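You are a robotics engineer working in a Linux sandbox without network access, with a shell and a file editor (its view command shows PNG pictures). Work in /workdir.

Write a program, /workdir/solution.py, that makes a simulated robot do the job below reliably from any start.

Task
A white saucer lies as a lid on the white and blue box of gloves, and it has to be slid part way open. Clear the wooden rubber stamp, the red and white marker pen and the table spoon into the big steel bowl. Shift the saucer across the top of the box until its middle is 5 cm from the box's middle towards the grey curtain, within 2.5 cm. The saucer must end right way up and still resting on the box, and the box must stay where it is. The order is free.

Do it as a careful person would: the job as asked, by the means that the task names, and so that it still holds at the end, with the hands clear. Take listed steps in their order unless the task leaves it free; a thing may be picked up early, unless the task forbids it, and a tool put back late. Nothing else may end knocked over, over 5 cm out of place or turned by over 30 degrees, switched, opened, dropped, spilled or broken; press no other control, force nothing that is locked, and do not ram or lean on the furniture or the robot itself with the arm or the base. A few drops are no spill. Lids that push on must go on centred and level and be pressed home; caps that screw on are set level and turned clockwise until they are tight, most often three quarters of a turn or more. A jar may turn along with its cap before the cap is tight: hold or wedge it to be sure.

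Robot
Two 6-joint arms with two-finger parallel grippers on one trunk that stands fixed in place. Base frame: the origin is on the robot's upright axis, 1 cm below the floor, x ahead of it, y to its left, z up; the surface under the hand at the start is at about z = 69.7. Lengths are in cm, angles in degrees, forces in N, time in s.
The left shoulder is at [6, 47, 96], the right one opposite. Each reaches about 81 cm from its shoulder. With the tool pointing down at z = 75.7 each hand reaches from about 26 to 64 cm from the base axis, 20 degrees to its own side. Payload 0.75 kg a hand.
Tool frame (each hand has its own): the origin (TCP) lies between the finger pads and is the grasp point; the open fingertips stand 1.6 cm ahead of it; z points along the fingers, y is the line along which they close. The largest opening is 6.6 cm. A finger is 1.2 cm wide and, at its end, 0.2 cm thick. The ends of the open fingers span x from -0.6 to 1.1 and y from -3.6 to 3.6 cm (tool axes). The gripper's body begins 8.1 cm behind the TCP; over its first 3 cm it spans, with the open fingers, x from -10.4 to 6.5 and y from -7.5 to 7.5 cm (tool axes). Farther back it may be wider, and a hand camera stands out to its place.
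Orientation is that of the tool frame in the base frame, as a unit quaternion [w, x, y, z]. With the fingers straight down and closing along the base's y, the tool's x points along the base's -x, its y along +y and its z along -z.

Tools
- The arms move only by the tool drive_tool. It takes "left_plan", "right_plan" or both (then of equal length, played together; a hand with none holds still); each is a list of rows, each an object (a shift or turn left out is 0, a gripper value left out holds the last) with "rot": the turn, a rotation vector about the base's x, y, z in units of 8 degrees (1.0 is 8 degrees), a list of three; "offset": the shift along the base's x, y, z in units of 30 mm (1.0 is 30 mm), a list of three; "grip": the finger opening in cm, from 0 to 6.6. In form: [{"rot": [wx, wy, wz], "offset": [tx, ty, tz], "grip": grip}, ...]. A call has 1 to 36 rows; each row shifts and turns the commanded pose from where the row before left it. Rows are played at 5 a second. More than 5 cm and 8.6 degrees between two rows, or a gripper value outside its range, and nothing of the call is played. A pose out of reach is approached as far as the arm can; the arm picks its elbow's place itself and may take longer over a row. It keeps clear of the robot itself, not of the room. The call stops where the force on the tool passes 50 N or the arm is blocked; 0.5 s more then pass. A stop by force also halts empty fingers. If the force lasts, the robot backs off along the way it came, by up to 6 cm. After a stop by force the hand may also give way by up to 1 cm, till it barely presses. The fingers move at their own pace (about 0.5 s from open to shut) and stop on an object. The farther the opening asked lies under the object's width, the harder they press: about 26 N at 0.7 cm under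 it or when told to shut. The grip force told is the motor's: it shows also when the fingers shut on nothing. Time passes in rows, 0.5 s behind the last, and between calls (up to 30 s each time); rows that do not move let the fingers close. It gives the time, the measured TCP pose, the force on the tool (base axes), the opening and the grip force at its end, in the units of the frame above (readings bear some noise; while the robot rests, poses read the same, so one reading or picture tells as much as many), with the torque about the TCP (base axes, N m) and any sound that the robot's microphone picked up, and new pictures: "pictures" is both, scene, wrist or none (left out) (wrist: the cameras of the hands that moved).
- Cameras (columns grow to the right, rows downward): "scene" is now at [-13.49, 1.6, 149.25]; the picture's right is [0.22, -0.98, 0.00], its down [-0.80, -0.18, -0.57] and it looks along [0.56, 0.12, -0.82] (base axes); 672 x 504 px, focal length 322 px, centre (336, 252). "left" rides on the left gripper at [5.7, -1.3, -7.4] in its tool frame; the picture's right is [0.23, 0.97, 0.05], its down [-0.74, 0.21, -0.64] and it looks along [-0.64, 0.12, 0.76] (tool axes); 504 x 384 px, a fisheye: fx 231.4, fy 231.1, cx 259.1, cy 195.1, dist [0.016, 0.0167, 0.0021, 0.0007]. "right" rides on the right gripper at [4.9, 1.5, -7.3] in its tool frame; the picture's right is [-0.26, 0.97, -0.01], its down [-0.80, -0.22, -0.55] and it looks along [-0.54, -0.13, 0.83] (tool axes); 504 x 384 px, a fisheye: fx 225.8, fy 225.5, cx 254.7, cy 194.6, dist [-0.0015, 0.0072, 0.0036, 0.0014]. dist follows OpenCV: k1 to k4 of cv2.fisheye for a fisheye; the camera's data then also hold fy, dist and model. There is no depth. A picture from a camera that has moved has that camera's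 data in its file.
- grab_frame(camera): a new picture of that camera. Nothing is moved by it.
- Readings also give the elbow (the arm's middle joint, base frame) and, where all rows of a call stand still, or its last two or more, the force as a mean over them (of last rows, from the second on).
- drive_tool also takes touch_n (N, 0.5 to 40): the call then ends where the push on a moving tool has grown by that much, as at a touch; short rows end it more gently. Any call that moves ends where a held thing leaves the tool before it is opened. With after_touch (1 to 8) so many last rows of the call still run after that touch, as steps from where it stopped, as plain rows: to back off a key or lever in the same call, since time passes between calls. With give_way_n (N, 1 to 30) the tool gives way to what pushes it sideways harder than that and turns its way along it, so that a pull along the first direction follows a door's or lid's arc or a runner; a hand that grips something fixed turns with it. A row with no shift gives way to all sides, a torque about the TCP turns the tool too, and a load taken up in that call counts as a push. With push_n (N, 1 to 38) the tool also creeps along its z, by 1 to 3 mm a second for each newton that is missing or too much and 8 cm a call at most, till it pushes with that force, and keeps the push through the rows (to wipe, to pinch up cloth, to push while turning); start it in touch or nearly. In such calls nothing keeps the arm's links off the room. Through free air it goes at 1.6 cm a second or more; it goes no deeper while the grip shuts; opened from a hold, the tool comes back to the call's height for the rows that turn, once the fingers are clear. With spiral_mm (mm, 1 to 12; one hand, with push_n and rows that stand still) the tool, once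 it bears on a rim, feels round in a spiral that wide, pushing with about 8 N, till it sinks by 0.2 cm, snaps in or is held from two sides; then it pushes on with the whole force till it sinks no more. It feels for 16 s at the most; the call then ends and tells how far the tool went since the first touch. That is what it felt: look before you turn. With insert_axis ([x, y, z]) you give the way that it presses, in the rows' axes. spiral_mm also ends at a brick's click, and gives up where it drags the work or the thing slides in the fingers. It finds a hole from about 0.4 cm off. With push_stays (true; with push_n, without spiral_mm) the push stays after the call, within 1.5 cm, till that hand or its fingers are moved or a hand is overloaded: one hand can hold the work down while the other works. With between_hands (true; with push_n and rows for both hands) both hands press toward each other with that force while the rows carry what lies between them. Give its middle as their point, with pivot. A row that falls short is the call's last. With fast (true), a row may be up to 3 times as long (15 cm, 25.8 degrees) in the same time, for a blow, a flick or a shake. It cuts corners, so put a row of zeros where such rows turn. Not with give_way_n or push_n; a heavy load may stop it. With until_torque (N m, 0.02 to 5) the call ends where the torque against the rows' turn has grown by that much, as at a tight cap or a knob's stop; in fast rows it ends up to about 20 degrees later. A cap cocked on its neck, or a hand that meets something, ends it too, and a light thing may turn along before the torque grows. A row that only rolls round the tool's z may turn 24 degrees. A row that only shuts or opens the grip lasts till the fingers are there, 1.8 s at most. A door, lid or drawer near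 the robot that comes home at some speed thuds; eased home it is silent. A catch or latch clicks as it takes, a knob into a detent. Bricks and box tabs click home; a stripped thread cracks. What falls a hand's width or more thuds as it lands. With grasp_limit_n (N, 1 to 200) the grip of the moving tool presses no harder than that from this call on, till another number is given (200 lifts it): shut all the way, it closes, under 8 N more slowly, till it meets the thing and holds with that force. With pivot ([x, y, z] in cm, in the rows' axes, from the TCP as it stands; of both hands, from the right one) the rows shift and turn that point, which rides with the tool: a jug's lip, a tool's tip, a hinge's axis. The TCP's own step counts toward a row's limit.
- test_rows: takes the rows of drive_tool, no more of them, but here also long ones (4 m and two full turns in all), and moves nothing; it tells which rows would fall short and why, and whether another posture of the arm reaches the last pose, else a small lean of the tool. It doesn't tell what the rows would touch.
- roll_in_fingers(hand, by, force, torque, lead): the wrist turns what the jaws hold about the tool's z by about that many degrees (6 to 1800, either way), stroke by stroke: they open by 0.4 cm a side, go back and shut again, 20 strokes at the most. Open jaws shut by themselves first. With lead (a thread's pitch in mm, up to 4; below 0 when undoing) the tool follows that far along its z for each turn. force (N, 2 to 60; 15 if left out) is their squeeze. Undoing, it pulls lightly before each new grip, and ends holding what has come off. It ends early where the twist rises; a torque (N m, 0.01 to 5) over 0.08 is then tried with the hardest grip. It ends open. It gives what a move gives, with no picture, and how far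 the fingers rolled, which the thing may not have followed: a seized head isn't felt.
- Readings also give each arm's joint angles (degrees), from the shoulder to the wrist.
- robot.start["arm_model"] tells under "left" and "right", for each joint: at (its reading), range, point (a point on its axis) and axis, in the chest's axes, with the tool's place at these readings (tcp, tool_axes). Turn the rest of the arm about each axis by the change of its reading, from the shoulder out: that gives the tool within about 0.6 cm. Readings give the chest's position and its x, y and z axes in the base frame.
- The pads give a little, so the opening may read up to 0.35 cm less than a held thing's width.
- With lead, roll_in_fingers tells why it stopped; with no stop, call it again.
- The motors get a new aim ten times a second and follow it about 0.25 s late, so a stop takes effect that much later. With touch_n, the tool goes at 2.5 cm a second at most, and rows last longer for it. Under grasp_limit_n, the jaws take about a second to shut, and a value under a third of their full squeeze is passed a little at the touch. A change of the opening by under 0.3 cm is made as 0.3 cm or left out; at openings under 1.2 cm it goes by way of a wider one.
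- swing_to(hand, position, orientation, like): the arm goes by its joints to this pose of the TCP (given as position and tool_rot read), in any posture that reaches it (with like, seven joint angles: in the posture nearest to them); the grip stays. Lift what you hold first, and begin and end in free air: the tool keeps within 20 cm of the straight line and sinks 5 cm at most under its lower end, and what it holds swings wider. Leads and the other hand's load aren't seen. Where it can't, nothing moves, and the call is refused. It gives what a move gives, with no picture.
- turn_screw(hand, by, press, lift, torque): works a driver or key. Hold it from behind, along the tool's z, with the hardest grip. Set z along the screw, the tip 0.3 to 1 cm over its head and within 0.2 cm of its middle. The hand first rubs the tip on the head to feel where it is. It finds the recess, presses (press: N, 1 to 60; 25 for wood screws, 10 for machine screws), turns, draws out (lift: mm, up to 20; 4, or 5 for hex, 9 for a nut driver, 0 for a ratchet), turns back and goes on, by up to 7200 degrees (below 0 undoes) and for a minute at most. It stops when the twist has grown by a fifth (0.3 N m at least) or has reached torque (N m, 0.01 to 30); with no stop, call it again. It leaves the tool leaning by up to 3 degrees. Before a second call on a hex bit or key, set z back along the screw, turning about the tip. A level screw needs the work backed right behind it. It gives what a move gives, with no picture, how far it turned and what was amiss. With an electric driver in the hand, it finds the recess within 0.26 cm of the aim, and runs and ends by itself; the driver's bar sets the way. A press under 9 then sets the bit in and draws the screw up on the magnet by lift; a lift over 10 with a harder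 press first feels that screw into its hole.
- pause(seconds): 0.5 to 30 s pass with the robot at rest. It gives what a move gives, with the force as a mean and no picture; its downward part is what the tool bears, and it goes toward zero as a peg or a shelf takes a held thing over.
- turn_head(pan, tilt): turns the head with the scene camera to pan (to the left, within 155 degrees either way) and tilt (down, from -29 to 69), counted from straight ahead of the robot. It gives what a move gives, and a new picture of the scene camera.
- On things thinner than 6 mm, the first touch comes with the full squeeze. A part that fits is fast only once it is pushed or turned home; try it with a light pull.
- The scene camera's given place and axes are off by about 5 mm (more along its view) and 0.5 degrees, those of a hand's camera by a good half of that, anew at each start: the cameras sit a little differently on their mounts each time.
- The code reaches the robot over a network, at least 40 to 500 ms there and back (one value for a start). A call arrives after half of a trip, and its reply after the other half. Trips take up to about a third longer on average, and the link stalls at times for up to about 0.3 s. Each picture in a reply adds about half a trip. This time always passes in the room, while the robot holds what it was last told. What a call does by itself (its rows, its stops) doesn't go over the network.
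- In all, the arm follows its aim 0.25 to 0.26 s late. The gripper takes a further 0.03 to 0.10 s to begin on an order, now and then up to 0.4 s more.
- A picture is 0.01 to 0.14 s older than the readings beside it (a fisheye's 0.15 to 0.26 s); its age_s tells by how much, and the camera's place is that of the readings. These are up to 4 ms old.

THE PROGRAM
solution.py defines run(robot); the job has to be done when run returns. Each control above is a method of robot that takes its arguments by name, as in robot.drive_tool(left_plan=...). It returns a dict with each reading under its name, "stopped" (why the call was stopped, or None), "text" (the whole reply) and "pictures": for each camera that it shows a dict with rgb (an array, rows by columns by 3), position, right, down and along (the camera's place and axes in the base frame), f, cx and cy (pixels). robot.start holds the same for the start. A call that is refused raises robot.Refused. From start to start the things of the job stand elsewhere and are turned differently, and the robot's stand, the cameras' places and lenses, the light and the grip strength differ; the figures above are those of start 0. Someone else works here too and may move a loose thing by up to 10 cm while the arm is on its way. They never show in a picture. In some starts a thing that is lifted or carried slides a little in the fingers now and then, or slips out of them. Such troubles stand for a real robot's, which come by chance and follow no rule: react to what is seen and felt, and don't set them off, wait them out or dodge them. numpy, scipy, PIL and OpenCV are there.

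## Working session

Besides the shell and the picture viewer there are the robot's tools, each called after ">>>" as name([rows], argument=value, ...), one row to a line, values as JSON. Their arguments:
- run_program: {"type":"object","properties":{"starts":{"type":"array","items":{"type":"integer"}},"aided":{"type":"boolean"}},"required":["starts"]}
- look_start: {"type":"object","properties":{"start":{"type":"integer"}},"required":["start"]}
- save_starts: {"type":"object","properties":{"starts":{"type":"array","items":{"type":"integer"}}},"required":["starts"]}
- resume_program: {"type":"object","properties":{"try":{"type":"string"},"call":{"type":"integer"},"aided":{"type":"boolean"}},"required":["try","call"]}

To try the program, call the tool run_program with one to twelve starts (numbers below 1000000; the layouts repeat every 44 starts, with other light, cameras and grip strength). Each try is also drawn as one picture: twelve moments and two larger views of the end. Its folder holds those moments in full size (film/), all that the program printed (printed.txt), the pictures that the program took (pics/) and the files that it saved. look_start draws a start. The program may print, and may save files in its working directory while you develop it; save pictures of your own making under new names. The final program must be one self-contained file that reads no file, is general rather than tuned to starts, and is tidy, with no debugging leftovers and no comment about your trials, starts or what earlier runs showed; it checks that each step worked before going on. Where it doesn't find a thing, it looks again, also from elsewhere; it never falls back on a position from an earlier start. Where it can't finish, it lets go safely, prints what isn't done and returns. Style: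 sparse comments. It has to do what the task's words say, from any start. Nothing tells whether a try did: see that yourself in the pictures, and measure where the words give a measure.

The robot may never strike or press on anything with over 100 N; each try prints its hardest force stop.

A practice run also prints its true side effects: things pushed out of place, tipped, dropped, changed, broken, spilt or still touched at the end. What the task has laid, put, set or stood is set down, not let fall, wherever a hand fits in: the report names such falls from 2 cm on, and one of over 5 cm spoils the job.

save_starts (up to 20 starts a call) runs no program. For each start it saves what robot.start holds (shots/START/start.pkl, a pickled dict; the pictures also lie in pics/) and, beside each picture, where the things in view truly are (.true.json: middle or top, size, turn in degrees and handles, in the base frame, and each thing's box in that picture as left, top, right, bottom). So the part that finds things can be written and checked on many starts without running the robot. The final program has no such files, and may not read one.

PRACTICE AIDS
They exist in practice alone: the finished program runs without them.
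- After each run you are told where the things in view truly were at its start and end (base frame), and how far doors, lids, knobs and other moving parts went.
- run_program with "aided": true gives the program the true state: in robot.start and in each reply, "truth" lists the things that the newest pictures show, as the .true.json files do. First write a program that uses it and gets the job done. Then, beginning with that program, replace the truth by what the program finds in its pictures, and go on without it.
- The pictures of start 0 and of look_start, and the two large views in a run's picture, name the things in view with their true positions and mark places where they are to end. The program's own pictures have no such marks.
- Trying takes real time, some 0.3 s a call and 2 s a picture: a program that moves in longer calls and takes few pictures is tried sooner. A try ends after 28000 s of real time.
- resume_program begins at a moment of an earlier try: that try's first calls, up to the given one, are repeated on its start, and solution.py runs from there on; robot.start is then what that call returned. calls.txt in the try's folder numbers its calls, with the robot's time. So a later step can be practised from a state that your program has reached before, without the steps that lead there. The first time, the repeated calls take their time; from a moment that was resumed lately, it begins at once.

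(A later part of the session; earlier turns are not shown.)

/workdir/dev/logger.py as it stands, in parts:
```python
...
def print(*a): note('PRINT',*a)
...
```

>>> run_program(starts=[30,31,32,33,34,35,36,37,38,39], aided=false)

```text
start 30: the program ran to its end; ended at 431 s after 235 calls; force stops 0; side effects: none; picture: runs/033_start30/film.png
truly, at the start (base frame, cm): rubber stamp middle [39.2, -1.0, 80.4], turned 7.0 degrees; mixing bowl top [39.2, 23.4, 70.1], turned -10.0 degrees; marker pen middle [47.2, 0.8, 76.9], turned 97.0 degrees; spoon middle [31.0, -1.2, 76.8], turned -83.0 degrees; saucer middle [39.1, -0.2, 76.9], turned 7.0 degrees; box of nitrile gloves middle [39.1, -0.2, 72.9], turned 7.0 degrees; mixed cracker bag middle [48.7, -18.3, 87.8], turned -103.0 degrees; mixed cracker bag middle [52.8, -17.9, 88.3], turned -164.0 degrees; mixed cracker bag middle [48.0, -19.0, 82.3], turned -116.0 degrees; mixed cracker bag middle [54.7, -13.3, 85.7], turned -160.0 degrees; mixed cracker bag middle [47.7, -24.9, 85.6], turned -70.0 degrees; mixed cracker bag middle [53.2, -23.4, 87.9], turned -87.0 degrees; mixed cracker bag middle [50.0, -21.1, 83.1], turned -71.0 degrees; mixed cracker bag middle [53.6, -26.5, 88.7], turned 160.0 degrees; mixed cracker bag middle [52.7, -14.3, 80.0], turned -135.0 degrees; mixed cracker bag middle [52.4, -22.3, 81.2], turned -176.0 degrees
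truly, at the end (base frame, cm): rubber stamp middle [39.8, 24.0, 73.8], turned 4.0 degrees; mixing bowl top [38.9, 23.3, 70.1], turned -10.0 degrees; marker pen middle [35.8, 23.4, 72.5], turned 118.0 degrees; spoon middle [37.6, 22.5, 74.4], turned -39.0 degrees; saucer middle [43.7, 0.3, 76.9], turned 11.0 degrees; box of nitrile gloves middle [39.1, -0.6, 72.9], turned 7.0 degrees; mixed cracker bag middle [47.7, -24.9, 85.6], turned -70.0 degrees; mixed cracker bag middle [53.6, -26.5, 88.7], turned 160.0 degrees; mixed cracker bag middle [53.2, -23.4, 87.9], turned -87.0 degrees; mixed cracker bag middle [52.7, -30.1, 84.4], turned -33.0 degrees; mixed cracker bag middle [48.7, -18.3, 87.8], turned -103.0 degrees; sealer arm middle [54.2, 45.8, 82.5], turned to -22.0 degrees (shut -22.0, open 0.0); mixed cracker bag middle [59.0, -30.4, 87.0], turned 67.0 degrees; mixed cracker bag middle [50.0, -21.1, 83.1], turned -71.0 degrees; mixed cracker bag middle [58.1, -24.8, 87.6], turned 10.0 degrees; mixed cracker bag middle [52.8, -17.9, 88.3], turned -164.0 degrees
truly, parts that move: sealer arm turns from -22 (shut) to 0 (open) degrees: -22 at the start, -22 to -22 on the way, -22 at the end; sealer timer dial turns from -120 (shut) to 120 (open) degrees: -85.7 at the start, -85.7 to -85.7 on the way, -85.7 at the end
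spoon: the fingers missed it
Done.

start 31: the program ran to its end; ended at 402 s after 237 calls; force stops 0; side effects: none; picture: runs/033_start31/film.png
truly, at the start (base frame, cm): rubber stamp middle [36.9, -7.5, 86.6], turned 3.0 degrees; mixing bowl top [38.4, 19.4, 75.3], turned 0.0 degrees; marker pen middle [45.8, -6.1, 82.8], turned 93.0 degrees; spoon middle [28.0, -7.2, 82.7], turned -87.0 degrees; saucer middle [36.9, -6.7, 82.8], turned 3.0 degrees; box of nitrile gloves middle [36.9, -6.7, 78.4], turned 3.0 degrees; mixed cracker bag middle [46.0, -28.0, 94.7], turned -106.0 degrees; mixed cracker bag middle [50.5, -27.9, 95.2], turned -168.0 degrees; mixed cracker bag middle [45.3, -28.8, 88.7], turned -119.0 degrees; mixed cracker bag middle [53.0, -23.0, 92.4], turned -163.0 degrees; steel mixing bowl middle [38.4, 19.4, 81.5], turned 0.0 degrees; mixed cracker bag middle [44.5, -35.2, 92.3], turned -73.0 degrees; mixed cracker bag middle [47.3, -31.2, 89.6], turned -75.0 degrees; mixed cracker bag middle [50.8, -33.8, 94.9], turned -92.0 degrees; mixed cracker bag middle [50.8, -23.9, 86.1], turned -138.0 degrees; mixed cracker bag middle [50.9, -37.3, 95.7], turned 157.0 degrees
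truly, at the end (base frame, cm): rubber stamp middle [40.7, 19.2, 79.4], turned 20.0 degrees; mixing bowl top [38.4, 19.3, 75.3], turned 0.0 degrees; marker pen middle [36.6, 19.8, 77.8], turned 84.0 degrees; spoon middle [38.1, 21.3, 80.0], turned -78.0 degrees; saucer middle [41.5, -6.2, 82.8], turned 5.0 degrees; box of nitrile gloves middle [36.9, -6.7, 78.4], turned 3.0 degrees; mixed cracker bag middle [44.5, -35.2, 92.3], turned -73.0 degrees; mixed cracker bag middle [50.9, -37.3, 95.7], turned 157.0 degrees; mixed cracker bag middle [46.0, -28.0, 94.7], turned -106.0 degrees; mixed cracker bag middle [50.8, -33.8, 94.9], turned -92.0 degrees; mixed cracker bag middle [49.7, -41.2, 91.0], turned -37.0 degrees; mixed cracker bag middle [47.3, -31.2, 89.6], turned -75.0 degrees; mixed cracker bag middle [50.5, -27.9, 95.2], turned -168.0 degrees; mixed cracker bag middle [45.3, -28.8, 88.7], turned -119.0 degrees; mixed cracker bag middle [45.8, -36.5, 85.5], turned -80.0 degrees; mixed cracker bag middle [56.6, -42.0, 93.8], turned 62.0 degrees
truly, parts that move: sealer arm turns from -22 (shut) to 0 (open) degrees: -22 at the start, -22 to -22 on the way, -22 at the end; sealer timer dial turns from -120 (shut) to 120 (open) degrees: -85.7 at the start, -85.7 to -85.7 on the way, -85.7 at the end
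Done.

start 32: the program ran to its end; ended at 522 s after 245 calls; force stops 0; side effects: none; picture: runs/033_start32/film.png
truly, at the start (base frame, cm): rubber stamp middle [39.0, -13.0, 86.1], turned -3.0 degrees; mixing bowl top [43.1, 14.9, 74.9], turned -14.0 degrees; marker pen middle [47.9, -12.6, 82.3], turned 87.0 degrees; spoon middle [29.8, -11.7, 82.2], turned 84.0 degrees; saucer middle [39.1, -12.1, 82.3], turned -3.0 degrees; box of nitrile gloves middle [39.1, -12.1, 77.9], turned -3.0 degrees; mixed cracker bag middle [46.1, -31.8, 94.0], turned -113.0 degrees; mixed cracker bag middle [50.5, -32.2, 94.6], turned -175.0 degrees; mixed cracker bag middle [43.8, -38.7, 91.7], turned -80.0 degrees; mixed cracker bag middle [45.3, -32.5, 88.1], turned -126.0 degrees; mixed cracker bag middle [49.9, -38.2, 94.1], turned -96.0 degrees; mixed cracker bag middle [53.5, -27.7, 91.7], turned -170.0 degrees; steel mixing bowl middle [43.1, 14.9, 81.0], turned -14.0 degrees; mixed cracker bag middle [47.0, -35.1, 89.0], turned -82.0 degrees; mixed cracker bag middle [49.8, -41.6, 95.0], turned 151.0 degrees; mixed cracker bag middle [50.8, -37.7, 92.0], turned 149.0 degrees
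truly, at the end (base frame, cm): rubber stamp middle [44.8, 14.6, 79.0], turned 72.0 degrees; mixing bowl top [42.9, 14.9, 74.9], turned -12.0 degrees; marker pen middle [39.7, 14.3, 77.4], turned -108.0 degrees; spoon middle [43.0, 12.8, 79.6], turned 88.0 degrees; saucer middle [43.9, -12.4, 82.3], turned -8.0 degrees; box of nitrile gloves middle [39.1, -12.1, 77.9], turned -3.0 degrees; mixed cracker bag middle [43.8, -38.7, 91.7], turned -80.0 degrees; mixed cracker bag middle [49.8, -41.6, 95.0], turned 151.0 degrees; mixed cracker bag middle [46.1, -31.8, 94.0], turned -113.0 degrees; mixed cracker bag middle [49.9, -38.2, 94.1], turned -96.0 degrees; mixed cracker bag middle [48.1, -45.3, 90.4], turned -43.0 degrees; mixed cracker bag middle [50.5, -32.2, 94.6], turned -175.0 degrees; mixed cracker bag middle [47.0, -35.1, 89.0], turned -82.0 degrees; mixed cracker bag middle [50.8, -37.7, 92.0], turned 149.0 degrees; mixed cracker bag middle [45.3, -32.5, 88.1], turned -126.0 degrees; mixed cracker bag middle [54.9, -40.7, 93.8], turned 1.0 degrees
truly, parts that move: sealer timer dial turns from -120 (shut) to 120 (open) degrees: -85.7 at the start, -85.7 to -85.7 on the way, -85.7 at the end; sealer arm turns from -22 (shut) to 0 (open) degrees: -22 at the start, -22 to -22 on the way, -22 at the end
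Done.

start 33: the program ran to its end; ended at 628 s after 304 calls; force stops 0; side effects: none; picture: runs/033_start33/film.png
truly, at the start (base frame, cm): rubber stamp middle [48.1, -6.4, 79.6], turned 3.0 degrees; mixing bowl top [44.8, 20.7, 69.3], turned 20.0 degrees; marker pen middle [56.2, -5.3, 76.1], turned 93.0 degrees; spoon middle [40.0, -7.6, 76.0], turned -93.0 degrees; saucer middle [48.1, -5.8, 76.1], turned 3.0 degrees; box of nitrile gloves middle [48.1, -5.8, 72.1], turned 3.0 degrees; mixed cracker bag middle [51.7, -22.6, 87.0], turned -106.0 degrees; mixed cracker bag middle [55.8, -22.4, 87.6], turned -167.0 degrees; mixed cracker bag middle [50.3, -29.1, 84.8], turned -73.0 degrees; mixed cracker bag middle [51.0, -23.3, 81.5], turned -119.0 degrees; mixed cracker bag middle [55.9, -28.0, 87.1], turned -89.0 degrees; mixed cracker bag middle [52.9, -25.5, 82.3], turned -75.0 degrees; mixed cracker bag middle [58.1, -18.0, 84.9], turned -164.0 degrees; mixed cracker bag middle [56.1, -31.1, 87.9], turned 157.0 degrees; mixed cracker bag middle [56.0, -18.9, 79.2], turned -138.0 degrees; mixed cracker bag middle [61.7, -21.6, 85.3], turned 20.0 degrees
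truly, at the end (base frame, cm): rubber stamp middle [47.2, 20.8, 73.1], turned -119.0 degrees; mixing bowl top [44.7, 20.7, 69.3], turned 20.0 degrees; marker pen middle [44.3, 20.3, 71.3], turned -119.0 degrees; spoon middle [43.4, 22.6, 73.5], turned -56.0 degrees; saucer middle [53.1, -5.7, 76.1], turned -1.0 degrees; box of nitrile gloves middle [48.1, -5.7, 72.1], turned 3.0 degrees; mixed cracker bag middle [50.3, -29.1, 84.8], turned -73.0 degrees; mixed cracker bag middle [56.1, -31.1, 87.9], turned 157.0 degrees; mixed cracker bag middle [55.9, -28.0, 87.1], turned -89.0 degrees; mixed cracker bag middle [51.7, -22.6, 87.0], turned -106.0 degrees; mixed cracker bag middle [55.0, -34.7, 83.7], turned -37.0 degrees; mixed cracker bag middle [52.9, -25.5, 82.3], turned -75.0 degrees; mixed cracker bag middle [55.8, -22.4, 87.6], turned -167.0 degrees; mixed cracker bag middle [61.3, -35.4, 86.2], turned 64.0 degrees; mixed cracker bag middle [51.0, -23.3, 81.5], turned -119.0 degrees; mixed cracker bag middle [60.8, -29.7, 86.8], turned 7.0 degrees
truly, parts that move: sealer arm turns from -22 (shut) to 0 (open) degrees: -22 at the start, -22 to -22 on the way, -22 at the end; sealer timer dial turns from -120 (shut) to 120 (open) degrees: -85.7 at the start, -85.7 to -85.7 on the way, -85.7 at the end
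Done.

start 34: the program ran to its end; ended at 385 s after 210 calls; force stops 0; side effects: none; picture: runs/033_start34/film.png
truly, at the start (base frame, cm): rubber stamp middle [31.1, -0.5, 85.8], turned -4.0 degrees; mixing bowl top [34.6, 24.7, 74.8], turned -174.0 degrees; marker pen middle [39.9, -0.1, 82.1], turned 86.0 degrees; spoon middle [22.4, 0.4, 82.0], turned -92.0 degrees; saucer middle [31.1, 0.5, 82.1], turned -4.0 degrees; box of nitrile gloves middle [31.1, 0.5, 77.7], turned -4.0 degrees; steel mixing bowl middle [34.6, 24.7, 80.8], turned -174.0 degrees; mixed cracker bag middle [48.2, -25.6, 93.7], turned -114.0 degrees; mixed cracker bag middle [52.5, -26.0, 94.2], turned -176.0 degrees; mixed cracker bag middle [47.4, -26.3, 87.8], turned -127.0 degrees; mixed cracker bag middle [55.5, -21.6, 91.5], turned -170.0 degrees; mixed cracker bag middle [45.8, -32.4, 91.4], turned -80.0 degrees; mixed cracker bag middle [49.0, -28.8, 88.7], turned -83.0 degrees; mixed cracker bag middle [51.8, -31.9, 93.7], turned -96.0 degrees; mixed cracker bag middle [53.3, -22.3, 85.3], turned -146.0 degrees; mixed cracker bag middle [51.3, -30.6, 86.7], turned 174.0 degrees
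truly, at the end (base frame, cm): rubber stamp middle [36.7, 25.7, 78.8], turned 7.0 degrees; mixing bowl top [34.8, 24.3, 74.8], turned -173.0 degrees; marker pen middle [32.6, 24.9, 77.0], turned 108.0 degrees; spoon middle [33.2, 26.5, 79.3], turned -52.0 degrees; saucer middle [36.2, -0.1, 82.1], turned -4.0 degrees; box of nitrile gloves middle [31.2, 0.4, 77.7], turned -4.0 degrees; mixed cracker bag middle [45.8, -32.4, 91.4], turned -80.0 degrees; mixed cracker bag middle [51.7, -35.2, 94.6], turned 150.0 degrees; mixed cracker bag middle [51.8, -31.9, 93.7], turned -96.0 degrees; mixed cracker bag middle [50.1, -38.9, 90.1], turned -44.0 degrees; mixed cracker bag middle [48.2, -25.6, 93.7], turned -114.0 degrees; mixed cracker bag middle [49.0, -28.8, 88.7], turned -83.0 degrees; mixed cracker bag middle [56.6, -40.5, 92.8], turned 56.0 degrees; mixed cracker bag middle [46.9, -33.8, 84.7], turned -87.0 degrees; mixed cracker bag middle [52.5, -26.0, 94.2], turned -176.0 degrees; mixed cracker bag middle [47.4, -26.3, 87.8], turned -127.0 degrees
truly, parts that move: sealer timer dial turns from -120 (shut) to 120 (open) degrees: -85.7 at the start, -85.7 to -85.7 on the way, -85.7 at the end; sealer arm turns from -22 (shut) to 0 (open) degrees: -22 at the start, -22 to -22 on the way, -22 at the end
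Done.

start 35: the program ran to its end; ended at 448 s after 233 calls; force stops 0; side effects: none; picture: runs/033_start35/film.png
truly, at the start (base frame, cm): rubber stamp middle [41.1, -3.5, 88.3], turned 2.0 degrees; mixing bowl top [53.9, 23.7, 77.0], turned 18.0 degrees; marker pen middle [50.0, -2.5, 84.4], turned 92.0 degrees; spoon middle [32.1, -3.1, 84.3], turned -88.0 degrees; saucer middle [41.1, -2.8, 84.4], turned 2.0 degrees; box of nitrile gloves middle [41.1, -2.8, 80.0], turned 2.0 degrees; mixed cracker bag middle [60.5, -23.2, 96.4], turned -108.0 degrees; mixed cracker bag middle [59.8, -23.9, 90.4], turned -121.0 degrees; mixed cracker bag middle [58.9, -30.3, 94.0], turned -74.0 degrees; mixed cracker bag middle [65.1, -23.1, 97.0], turned -169.0 degrees; steel mixing bowl middle [53.9, 23.7, 83.1], turned 18.0 degrees; mixed cracker bag middle [61.8, -26.4, 91.3], turned -76.0 degrees; mixed cracker bag middle [67.7, -18.3, 94.1], turned -165.0 degrees; mixed cracker bag middle [65.2, -29.2, 96.5], turned -93.0 degrees; mixed cracker bag middle [65.4, -19.2, 87.8], turned -140.0 degrees
truly, at the end (base frame, cm): rubber stamp middle [56.5, 23.8, 81.1], turned 22.0 degrees; mixing bowl top [53.9, 23.6, 77.0], turned 19.0 degrees; marker pen middle [52.1, 23.2, 79.4], turned 94.0 degrees; spoon middle [52.6, 24.5, 81.8], turned -54.0 degrees; saucer middle [46.1, -2.4, 84.4], turned 4.0 degrees; box of nitrile gloves middle [41.1, -2.8, 80.0], turned 2.0 degrees; mixed cracker bag middle [58.9, -30.3, 94.0], turned -74.0 degrees; mixed cracker bag middle [60.5, -23.2, 96.4], turned -108.0 degrees; mixed cracker bag middle [65.3, -32.7, 97.3], turned 155.0 degrees; mixed cracker bag middle [65.2, -29.2, 96.5], turned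 -93.0 degrees; mixed cracker bag middle [64.0, -36.6, 92.7], turned -38.0 degrees; mixed cracker bag middle [61.8, -26.4, 91.3], turned -76.0 degrees; mixed cracker bag middle [60.2, -31.7, 87.1], turned -81.0 degrees; mixed cracker bag middle [59.8, -23.9, 90.4], turned -121.0 degrees; steel mixing bowl middle [53.9, 23.6, 83.1], turned 19.0 degrees
truly, parts that move: sealer arm turns from -22 (shut) to 0 (open) degrees: -22 at the start, -22 to -22 on the way, -22 at the end; sealer timer dial turns from -120 (shut) to 120 (open) degrees: -85.7 at the start, -85.7 to -85.7 on the way, -85.7 at the end
spoon: it is not in the fingers
Done.

start 36: the program ran to its end; ended at 410 s after 199 calls; force stops 0; side effects: none; picture: runs/033_start36/film.png
truly, at the start (base frame, cm): rubber stamp middle [35.3, -11.5, 77.8], turned 0.0 degrees; mixing bowl top [31.6, 14.7, 67.8], turned -78.0 degrees; marker pen middle [43.1, -10.7, 74.4], turned 90.0 degrees; spoon middle [27.4, -10.8, 74.3], turned -84.0 degrees; saucer middle [35.2, -10.8, 74.4], turned 0.0 degrees; box of nitrile gloves middle [35.2, -10.8, 70.5], turned 0.0 degrees; mixed cracker bag middle [47.6, -34.6, 85.8], turned 154.0 degrees; mixed cracker bag middle [43.7, -26.0, 84.9], turned -110.0 degrees; mixed cracker bag middle [47.6, -31.5, 85.0], turned -95.0 degrees; mixed cracker bag middle [47.8, -26.2, 85.4], turned -170.0 degrees; steel mixing bowl middle [31.6, 14.7, 73.2], turned -78.0 degrees; mixed cracker bag middle [42.1, -32.3, 82.8], turned -76.0 degrees; mixed cracker bag middle [54.3, -28.9, 87.6], turned 5.0 degrees; mixed cracker bag middle [48.3, -31.0, 83.1], turned 152.0 degrees; mixed cracker bag middle [52.2, -33.4, 84.7], turned 4.0 degrees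; mixed cracker bag middle [44.8, -29.0, 80.4], turned -78.0 degrees
truly, at the end (base frame, cm): rubber stamp middle [34.0, 14.5, 71.4], turned 49.0 degrees; mixing bowl top [32.1, 14.7, 67.8], turned -79.0 degrees; marker pen middle [31.0, 14.5, 69.6], turned -130.0 degrees; spoon middle [31.2, 16.3, 71.9], turned -58.0 degrees; saucer middle [40.7, -11.4, 74.4], turned -3.0 degrees; box of nitrile gloves middle [35.5, -11.2, 70.5], turned 0.0 degrees; mixed cracker bag middle [47.6, -34.6, 85.8], turned 154.0 degrees; mixed cracker bag middle [42.1, -32.3, 82.8], turned -76.0 degrees; mixed cracker bag middle [47.6, -31.5, 85.0], turned -95.0 degrees; mixed cracker bag middle [43.7, -26.0, 84.9], turned -110.0 degrees; mixed cracker bag middle [46.4, -38.0, 81.6], turned -40.0 degrees; mixed cracker bag middle [47.8, -26.2, 85.4], turned -170.0 degrees; mixed cracker bag middle [52.4, -39.0, 84.1], turned 61.0 degrees; mixed cracker bag middle [48.3, -31.0, 83.1], turned 152.0 degrees; mixed cracker bag middle [52.2, -33.4, 84.7], turned 4.0 degrees; mixed cracker bag middle [54.3, -28.9, 87.6], turned 5.0 degrees
truly, parts that move: sealer timer dial turns from -120 (shut) to 120 (open) degrees: -85.7 at the start, -85.7 to -85.7 on the way, -85.7 at the end; sealer arm turns from -22 (shut) to 0 (open) degrees: -22 at the start, -22 to -22 on the way, -22 at the end
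Done.

start 37: the program ran to its end; ended at 414 s after 243 calls; force stops 0; side effects: none; picture: runs/033_start37/film.png
truly, at the start (base frame, cm): rubber stamp middle [41.2, -9.1, 89.9], turned -5.0 degrees; mixing bowl top [56.5, 15.8, 78.3], turned -24.0 degrees; marker pen middle [50.4, -8.9, 86.0], turned 85.0 degrees; spoon middle [32.2, -7.3, 85.9], turned -95.0 degrees; saucer middle [41.3, -8.1, 86.0], turned -5.0 degrees; box of nitrile gloves middle [41.3, -8.1, 81.4], turned -5.0 degrees; mixed cracker bag middle [58.0, -31.3, 98.1], turned -115.0 degrees; mixed cracker bag middle [57.1, -32.0, 92.0], turned -128.0 degrees; mixed cracker bag middle [55.4, -38.3, 95.7], turned -81.0 degrees; mixed cracker bag middle [62.5, -31.8, 98.7], turned -177.0 degrees; mixed cracker bag middle [58.8, -34.7, 92.9], turned -83.0 degrees; mixed cracker bag middle [61.8, -38.0, 98.3], turned -99.0 degrees; mixed cracker bag middle [65.7, -27.2, 95.7], turned -171.0 degrees; steel mixing bowl middle [56.5, 15.8, 84.6], turned -24.0 degrees; mixed cracker bag middle [61.5, -41.5, 99.1], turned 148.0 degrees; mixed cracker bag middle [63.3, -27.8, 89.4], turned -146.0 degrees
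truly, at the end (base frame, cm): rubber stamp middle [59.3, 16.0, 82.5], turned 15.0 degrees; mixing bowl top [56.7, 15.9, 78.3], turned -25.0 degrees; marker pen middle [54.6, 15.9, 80.8], turned 67.0 degrees; spoon middle [55.7, 16.2, 83.1], turned -61.0 degrees; saucer middle [46.1, -8.5, 86.0], turned -2.0 degrees; box of nitrile gloves middle [41.3, -8.1, 81.4], turned -5.0 degrees; mixed cracker bag middle [55.4, -38.3, 95.7], turned -81.0 degrees; mixed cracker bag middle [58.0, -31.3, 98.1], turned -115.0 degrees; mixed cracker bag middle [61.5, -41.5, 99.1], turned 148.0 degrees; mixed cracker bag middle [61.8, -38.0, 98.3], turned -99.0 degrees; mixed cracker bag middle [58.8, -34.7, 92.9], turned -83.0 degrees; mixed cracker bag middle [57.1, -32.0, 92.0], turned -128.0 degrees; mixed cracker bag middle [59.7, -45.2, 94.3], turned -45.0 degrees; mixed cracker bag middle [56.5, -39.8, 88.7], turned -88.0 degrees; mixed cracker bag middle [62.5, -31.8, 98.7], turned -177.0 degrees; mixed cracker bag middle [66.6, -46.9, 97.2], turned 55.0 degrees
truly, parts that move: sealer timer dial turns from -120 (shut) to 120 (open) degrees: -85.7 at the start, -85.7 to -85.7 on the way, -85.7 at the end; sealer arm turns from -22 (shut) to 0 (open) degrees: -22 at the start, -22 to -22 on the way, -22 at the end
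Done.

start 38: the program ran to its end; ended at 638 s after 320 calls; force stops 0; side effects: none; picture: runs/033_start38/film.png
truly, at the start (base frame, cm): rubber stamp middle [41.6, -16.3, 75.5], turned -2.0 degrees; mixing bowl top [42.7, 9.5, 65.6], turned 3.0 degrees; marker pen middle [49.5, -15.8, 72.2], turned 88.0 degrees; spoon middle [33.8, -14.4, 72.0], turned -99.0 degrees; saucer middle [41.6, -15.5, 72.2], turned -2.0 degrees; box of nitrile gloves middle [41.6, -15.5, 68.3], turned -2.0 degrees; mixed cracker bag middle [45.1, -31.7, 82.6], turned -112.0 degrees; mixed cracker bag middle [49.0, -31.9, 83.1], turned -174.0 degrees; mixed cracker bag middle [48.4, -40.2, 83.5], turned 152.0 degrees; mixed cracker bag middle [48.4, -37.2, 82.6], turned -93.0 degrees; mixed cracker bag middle [55.2, -34.8, 85.4], turned 4.0 degrees; mixed cracker bag middle [43.1, -37.7, 80.5], turned -79.0 degrees; mixed cracker bag middle [53.0, -39.3, 82.4], turned 1.0 degrees; mixed cracker bag middle [51.5, -27.9, 80.6], turned -170.0 degrees; mixed cracker bag middle [54.6, -31.7, 81.0], turned 15.0 degrees; mixed cracker bag middle [45.9, -34.5, 78.1], turned -80.0 degrees
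truly, at the end (base frame, cm): rubber stamp middle [45.1, 10.8, 69.2], turned -123.0 degrees; mixing bowl top [43.5, 10.9, 65.6], turned -3.0 degrees; marker pen middle [41.3, 12.0, 67.8], turned -86.0 degrees; spoon middle [42.7, 9.4, 69.7], turned 56.0 degrees; saucer middle [45.5, -15.7, 72.2], turned -5.0 degrees; box of nitrile gloves middle [41.7, -15.5, 68.3], turned -3.0 degrees; mixed cracker bag middle [48.4, -40.2, 83.5], turned 152.0 degrees; mixed cracker bag middle [43.1, -37.7, 80.5], turned -79.0 degrees; mixed cracker bag middle [48.4, -37.2, 82.6], turned -93.0 degrees; mixed cracker bag middle [45.1, -31.7, 82.6], turned -112.0 degrees; mixed cracker bag middle [49.0, -31.9, 83.1], turned -174.0 degrees; mixed cracker bag middle [47.0, -43.5, 79.4], turned -43.0 degrees; mixed cracker bag middle [49.3, -36.7, 80.8], turned 150.0 degrees; mixed cracker bag middle [55.2, -34.8, 85.4], turned 4.0 degrees; mixed cracker bag middle [53.0, -39.3, 82.4], turned 1.0 degrees; mixed cracker bag middle [52.9, -44.8, 81.9], turned 58.0 degrees
truly, parts that move: sealer timer dial turns from -120 (shut) to 120 (open) degrees: -85.7 at the start, -85.7 to -85.7 on the way, -85.7 at the end; sealer arm turns from -22 (shut) to 0 (open) degrees: -22 at the start, -22 to -22 on the way, -22 at the end
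marker: it is no longer there
Done.

start 39: the program ran to its end; ended at 495 s after 265 calls; force stops 0; side effects: none; picture: runs/033_start39/film.png
truly, at the start (base frame, cm): rubber stamp middle [44.5, -11.3, 87.4], turned -6.0 degrees; mixing bowl top [40.7, 13.7, 76.0], turned -13.0 degrees; marker pen middle [53.5, -11.3, 83.5], turned 84.0 degrees; spoon middle [35.8, -9.4, 83.4], turned 84.0 degrees; saucer middle [44.6, -10.4, 83.5], turned -6.0 degrees; box of nitrile gloves middle [44.6, -10.4, 79.1], turned -6.0 degrees; mixed cracker bag middle [41.3, -34.3, 95.5], turned -115.0 degrees; mixed cracker bag middle [45.9, -34.9, 96.1], turned -177.0 degrees; mixed cracker bag middle [49.1, -30.5, 93.2], turned -173.0 degrees; mixed cracker bag middle [40.5, -35.0, 89.4], turned -129.0 degrees; mixed cracker bag middle [45.1, -40.9, 95.6], turned -102.0 degrees; mixed cracker bag middle [38.7, -41.2, 93.1], turned -82.0 degrees; mixed cracker bag middle [42.1, -37.7, 90.4], turned -84.0 degrees; mixed cracker bag middle [52.3, -35.1, 93.7], turned 11.0 degrees; mixed cracker bag middle [46.7, -31.1, 86.9], turned -148.0 degrees; mixed cracker bag middle [44.6, -44.4, 96.5], turned 147.0 degrees
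truly, at the end (base frame, cm): rubber stamp middle [40.9, 13.3, 80.2], turned 30.0 degrees; mixing bowl top [39.6, 13.6, 76.0], turned -14.0 degrees; marker pen middle [37.9, 15.1, 78.5], turned 23.0 degrees; spoon middle [39.4, 12.7, 80.7], turned 103.0 degrees; saucer middle [49.6, -10.9, 83.5], turned -5.0 degrees; box of nitrile gloves middle [44.6, -10.4, 79.1], turned -6.0 degrees; mixed cracker bag middle [38.7, -41.2, 93.1], turned -82.0 degrees; mixed cracker bag middle [44.6, -44.4, 96.5], turned 147.0 degrees; mixed cracker bag middle [41.3, -34.3, 95.5], turned -115.0 degrees; mixed cracker bag middle [45.1, -40.9, 95.6], turned -102.0 degrees; mixed cracker bag middle [45.9, -34.9, 96.1], turned -177.0 degrees; mixed cracker bag middle [45.8, -40.5, 93.4], turned 146.0 degrees; mixed cracker bag middle [42.1, -37.7, 90.4], turned -84.0 degrees; mixed cracker bag middle [42.8, -48.0, 91.7], turned -46.0 degrees; mixed cracker bag middle [40.5, -35.0, 89.4], turned -129.0 degrees; mixed cracker bag middle [49.9, -43.7, 95.3], turned -3.0 degrees
truly, parts that move: sealer arm turns from -22 (shut) to 0 (open) degrees: -22 at the start, -22 to -22 on the way, -22 at the end; sealer timer dial turns from -120 (shut) to 120 (open) degrees: -85.7 at the start, -85.7 to -85.7 on the way, -85.7 at the end
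Done.
```

```bash
cd /workdir; cp solution.py dev/solution_033.py; python3 - <<'E'
import numpy as np
# start: stamp, bowl, marker, spoon, saucer, box(end), box yaw at start, box(start), bowl(start), saucer z at start
D={30:([39.8,24.0,73.8],[38.9,23.3,70.1],[35.8,23.4,72.5],[37.6,22.5,74.4],[43.7,.3,76.9],[39.1,-.6],7,[39.1,-.2],[39.2,23.4],76.9),
31:([40.7,19.2,79.4],[38.4,19.3,75.3],[36.6,19.8,77.8],[38.1,21.3,80.0],[41.5,-6.2,82.8],[36.9,-6.7],3,[36.9,-6.7],[38.4,19.4],82.8),
32:([44.8,14.6,79.0],[42.9,14.9,74.9],[39.7,14.3,77.4],[43.0,12.8,79.6],[43.9,-12.4,82.3],[39.1,-12.1],-3,[39.1,-12.1],[43.1,14.9],82.3),
33:([47.2,20.8,73.1],[44.7,20.7,69.3],[44.3,20.3,71.3],[43.4,22.6,73.5],[53.1,-5.7,76.1],[48.1,-5.7],3,[48.1,-5.8],[44.8,20.7],76.1),
34:([36.7,25.7,78.8],[34.8,24.3,74.8],[32.6,24.9,77.0],[33.2,26.5,79.3],[36.2,-.1,82.1],[31.2,.4],-4,[31.1,.5],[34.6,24.7],82.1),
35:([56.5,23.8,81.1],[53.9,23.6,77.0],[52.1,23.2,79.4],[52.6,24.5,81.8],[46.1,-2.4,84.4],[41.1,-2.8],2,[41.1,-2.8],[53.9,23.7],84.4),
36:([34.0,14.5,71.4],[32.1,14.7,67.8],[31.0,14.5,69.6],[31.2,16.3,71.9],[40.7,-11.4,74.4],[35.5,-11.2],0,[35.2,-10.8],[31.6,14.7],74.4),
37:([59.3,16.0,82.5],[56.7,15.9,78.3],[54.6,15.9,80.8],[55.7,16.2,83.1],[46.1,-8.5,86.0],[41.3,-8.1],-5,[41.3,-8.1],[56.5,15.8],86.0),
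38:([45.1,10.8,69.2],[43.5,10.9,65.6],[41.3,12.0,67.8],[42.7,9.4,69.7],[45.5,-15.7,72.2],[41.7,-15.5],-2,[41.6,-15.5],[42.7,9.5],72.2),
39:([40.9,13.3,80.2],[39.6,13.6,76.0],[37.9,15.1,78.5],[39.4,12.7,80.7],[49.6,-10.9,83.5],[44.6,-10.4],-6,[44.6,-10.4],[40.7,13.7],83.5)}
n=np.linalg.norm
for k,v in D.items():
    st,b,m,sp,sa,bx,yaw,bx0,b0,z0=map(np.array,v);h=np.array([np.cos(np.radians(yaw)),np.sin(np.radians(yaw))])
    print(k,'r/h in bowl',[(round(float(n(t[:2]-b[:2])),1),round(float(t[2]-b[2]),1)) for t in(st,m,sp)],'saucer err %.2f dz %.1f box %.1f bowl %.1f'%(n(sa[:2]-bx-5*h),sa[2]-z0,n(bx-bx0),n(b[:2]-b0)))
E
grep -n -i "stop\|left the" runs/033_start35/calls.txt | head; head -3 runs/033_start35/calls.txt
```

```text
30 r/h in bowl [(1.1, 3.7), (3.1, 2.4), (1.5, 4.3)] saucer err 0.46 dz 0.0 box 0.4 bowl 0.3
31 r/h in bowl [(2.3, 4.1), (1.9, 2.5), (2.0, 4.7)] saucer err 0.46 dz 0.0 box 0.0 bowl 0.1
32 r/h in bowl [(1.9, 4.1), (3.3, 2.5), (2.1, 4.7)] saucer err 0.20 dz 0.0 box 0.0 bowl 0.2
33 r/h in bowl [(2.5, 3.8), (0.6, 2.0), (2.3, 4.2)] saucer err 0.26 dz 0.0 box 0.1 bowl 0.1
34 r/h in bowl [(2.4, 4.0), (2.3, 2.2), (2.7, 4.5)] saucer err 0.15 dz 0.0 box 0.1 bowl 0.4
35 r/h in bowl [(2.6, 4.1), (1.8, 2.4), (1.6, 4.8)] saucer err 0.23 dz 0.0 box 0.0 bowl 0.1
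36 r/h in bowl [(1.9, 3.6), (1.1, 1.8), (1.8, 4.1)] saucer err 0.28 dz 0.0 box 0.5 bowl 0.5
37 r/h in bowl [(2.6, 4.2), (2.1, 2.5), (1.0, 4.8)] saucer err 0.18 dz 0.0 box 0.0 bowl 0.2
38 r/h in bowl [(1.6, 3.6), (2.5, 2.2), (1.7, 4.1)] saucer err 1.20 dz 0.0 box 0.1 bowl 1.6
39 r/h in bowl [(1.3, 4.2), (2.3, 2.5), (0.9, 4.7)] saucer err 0.04 dz 0.0 box 0.0 bowl 1.1
1 3.8 s drive_tool
2 7.9 s drive_tool
3 9.2 s turn_head
```

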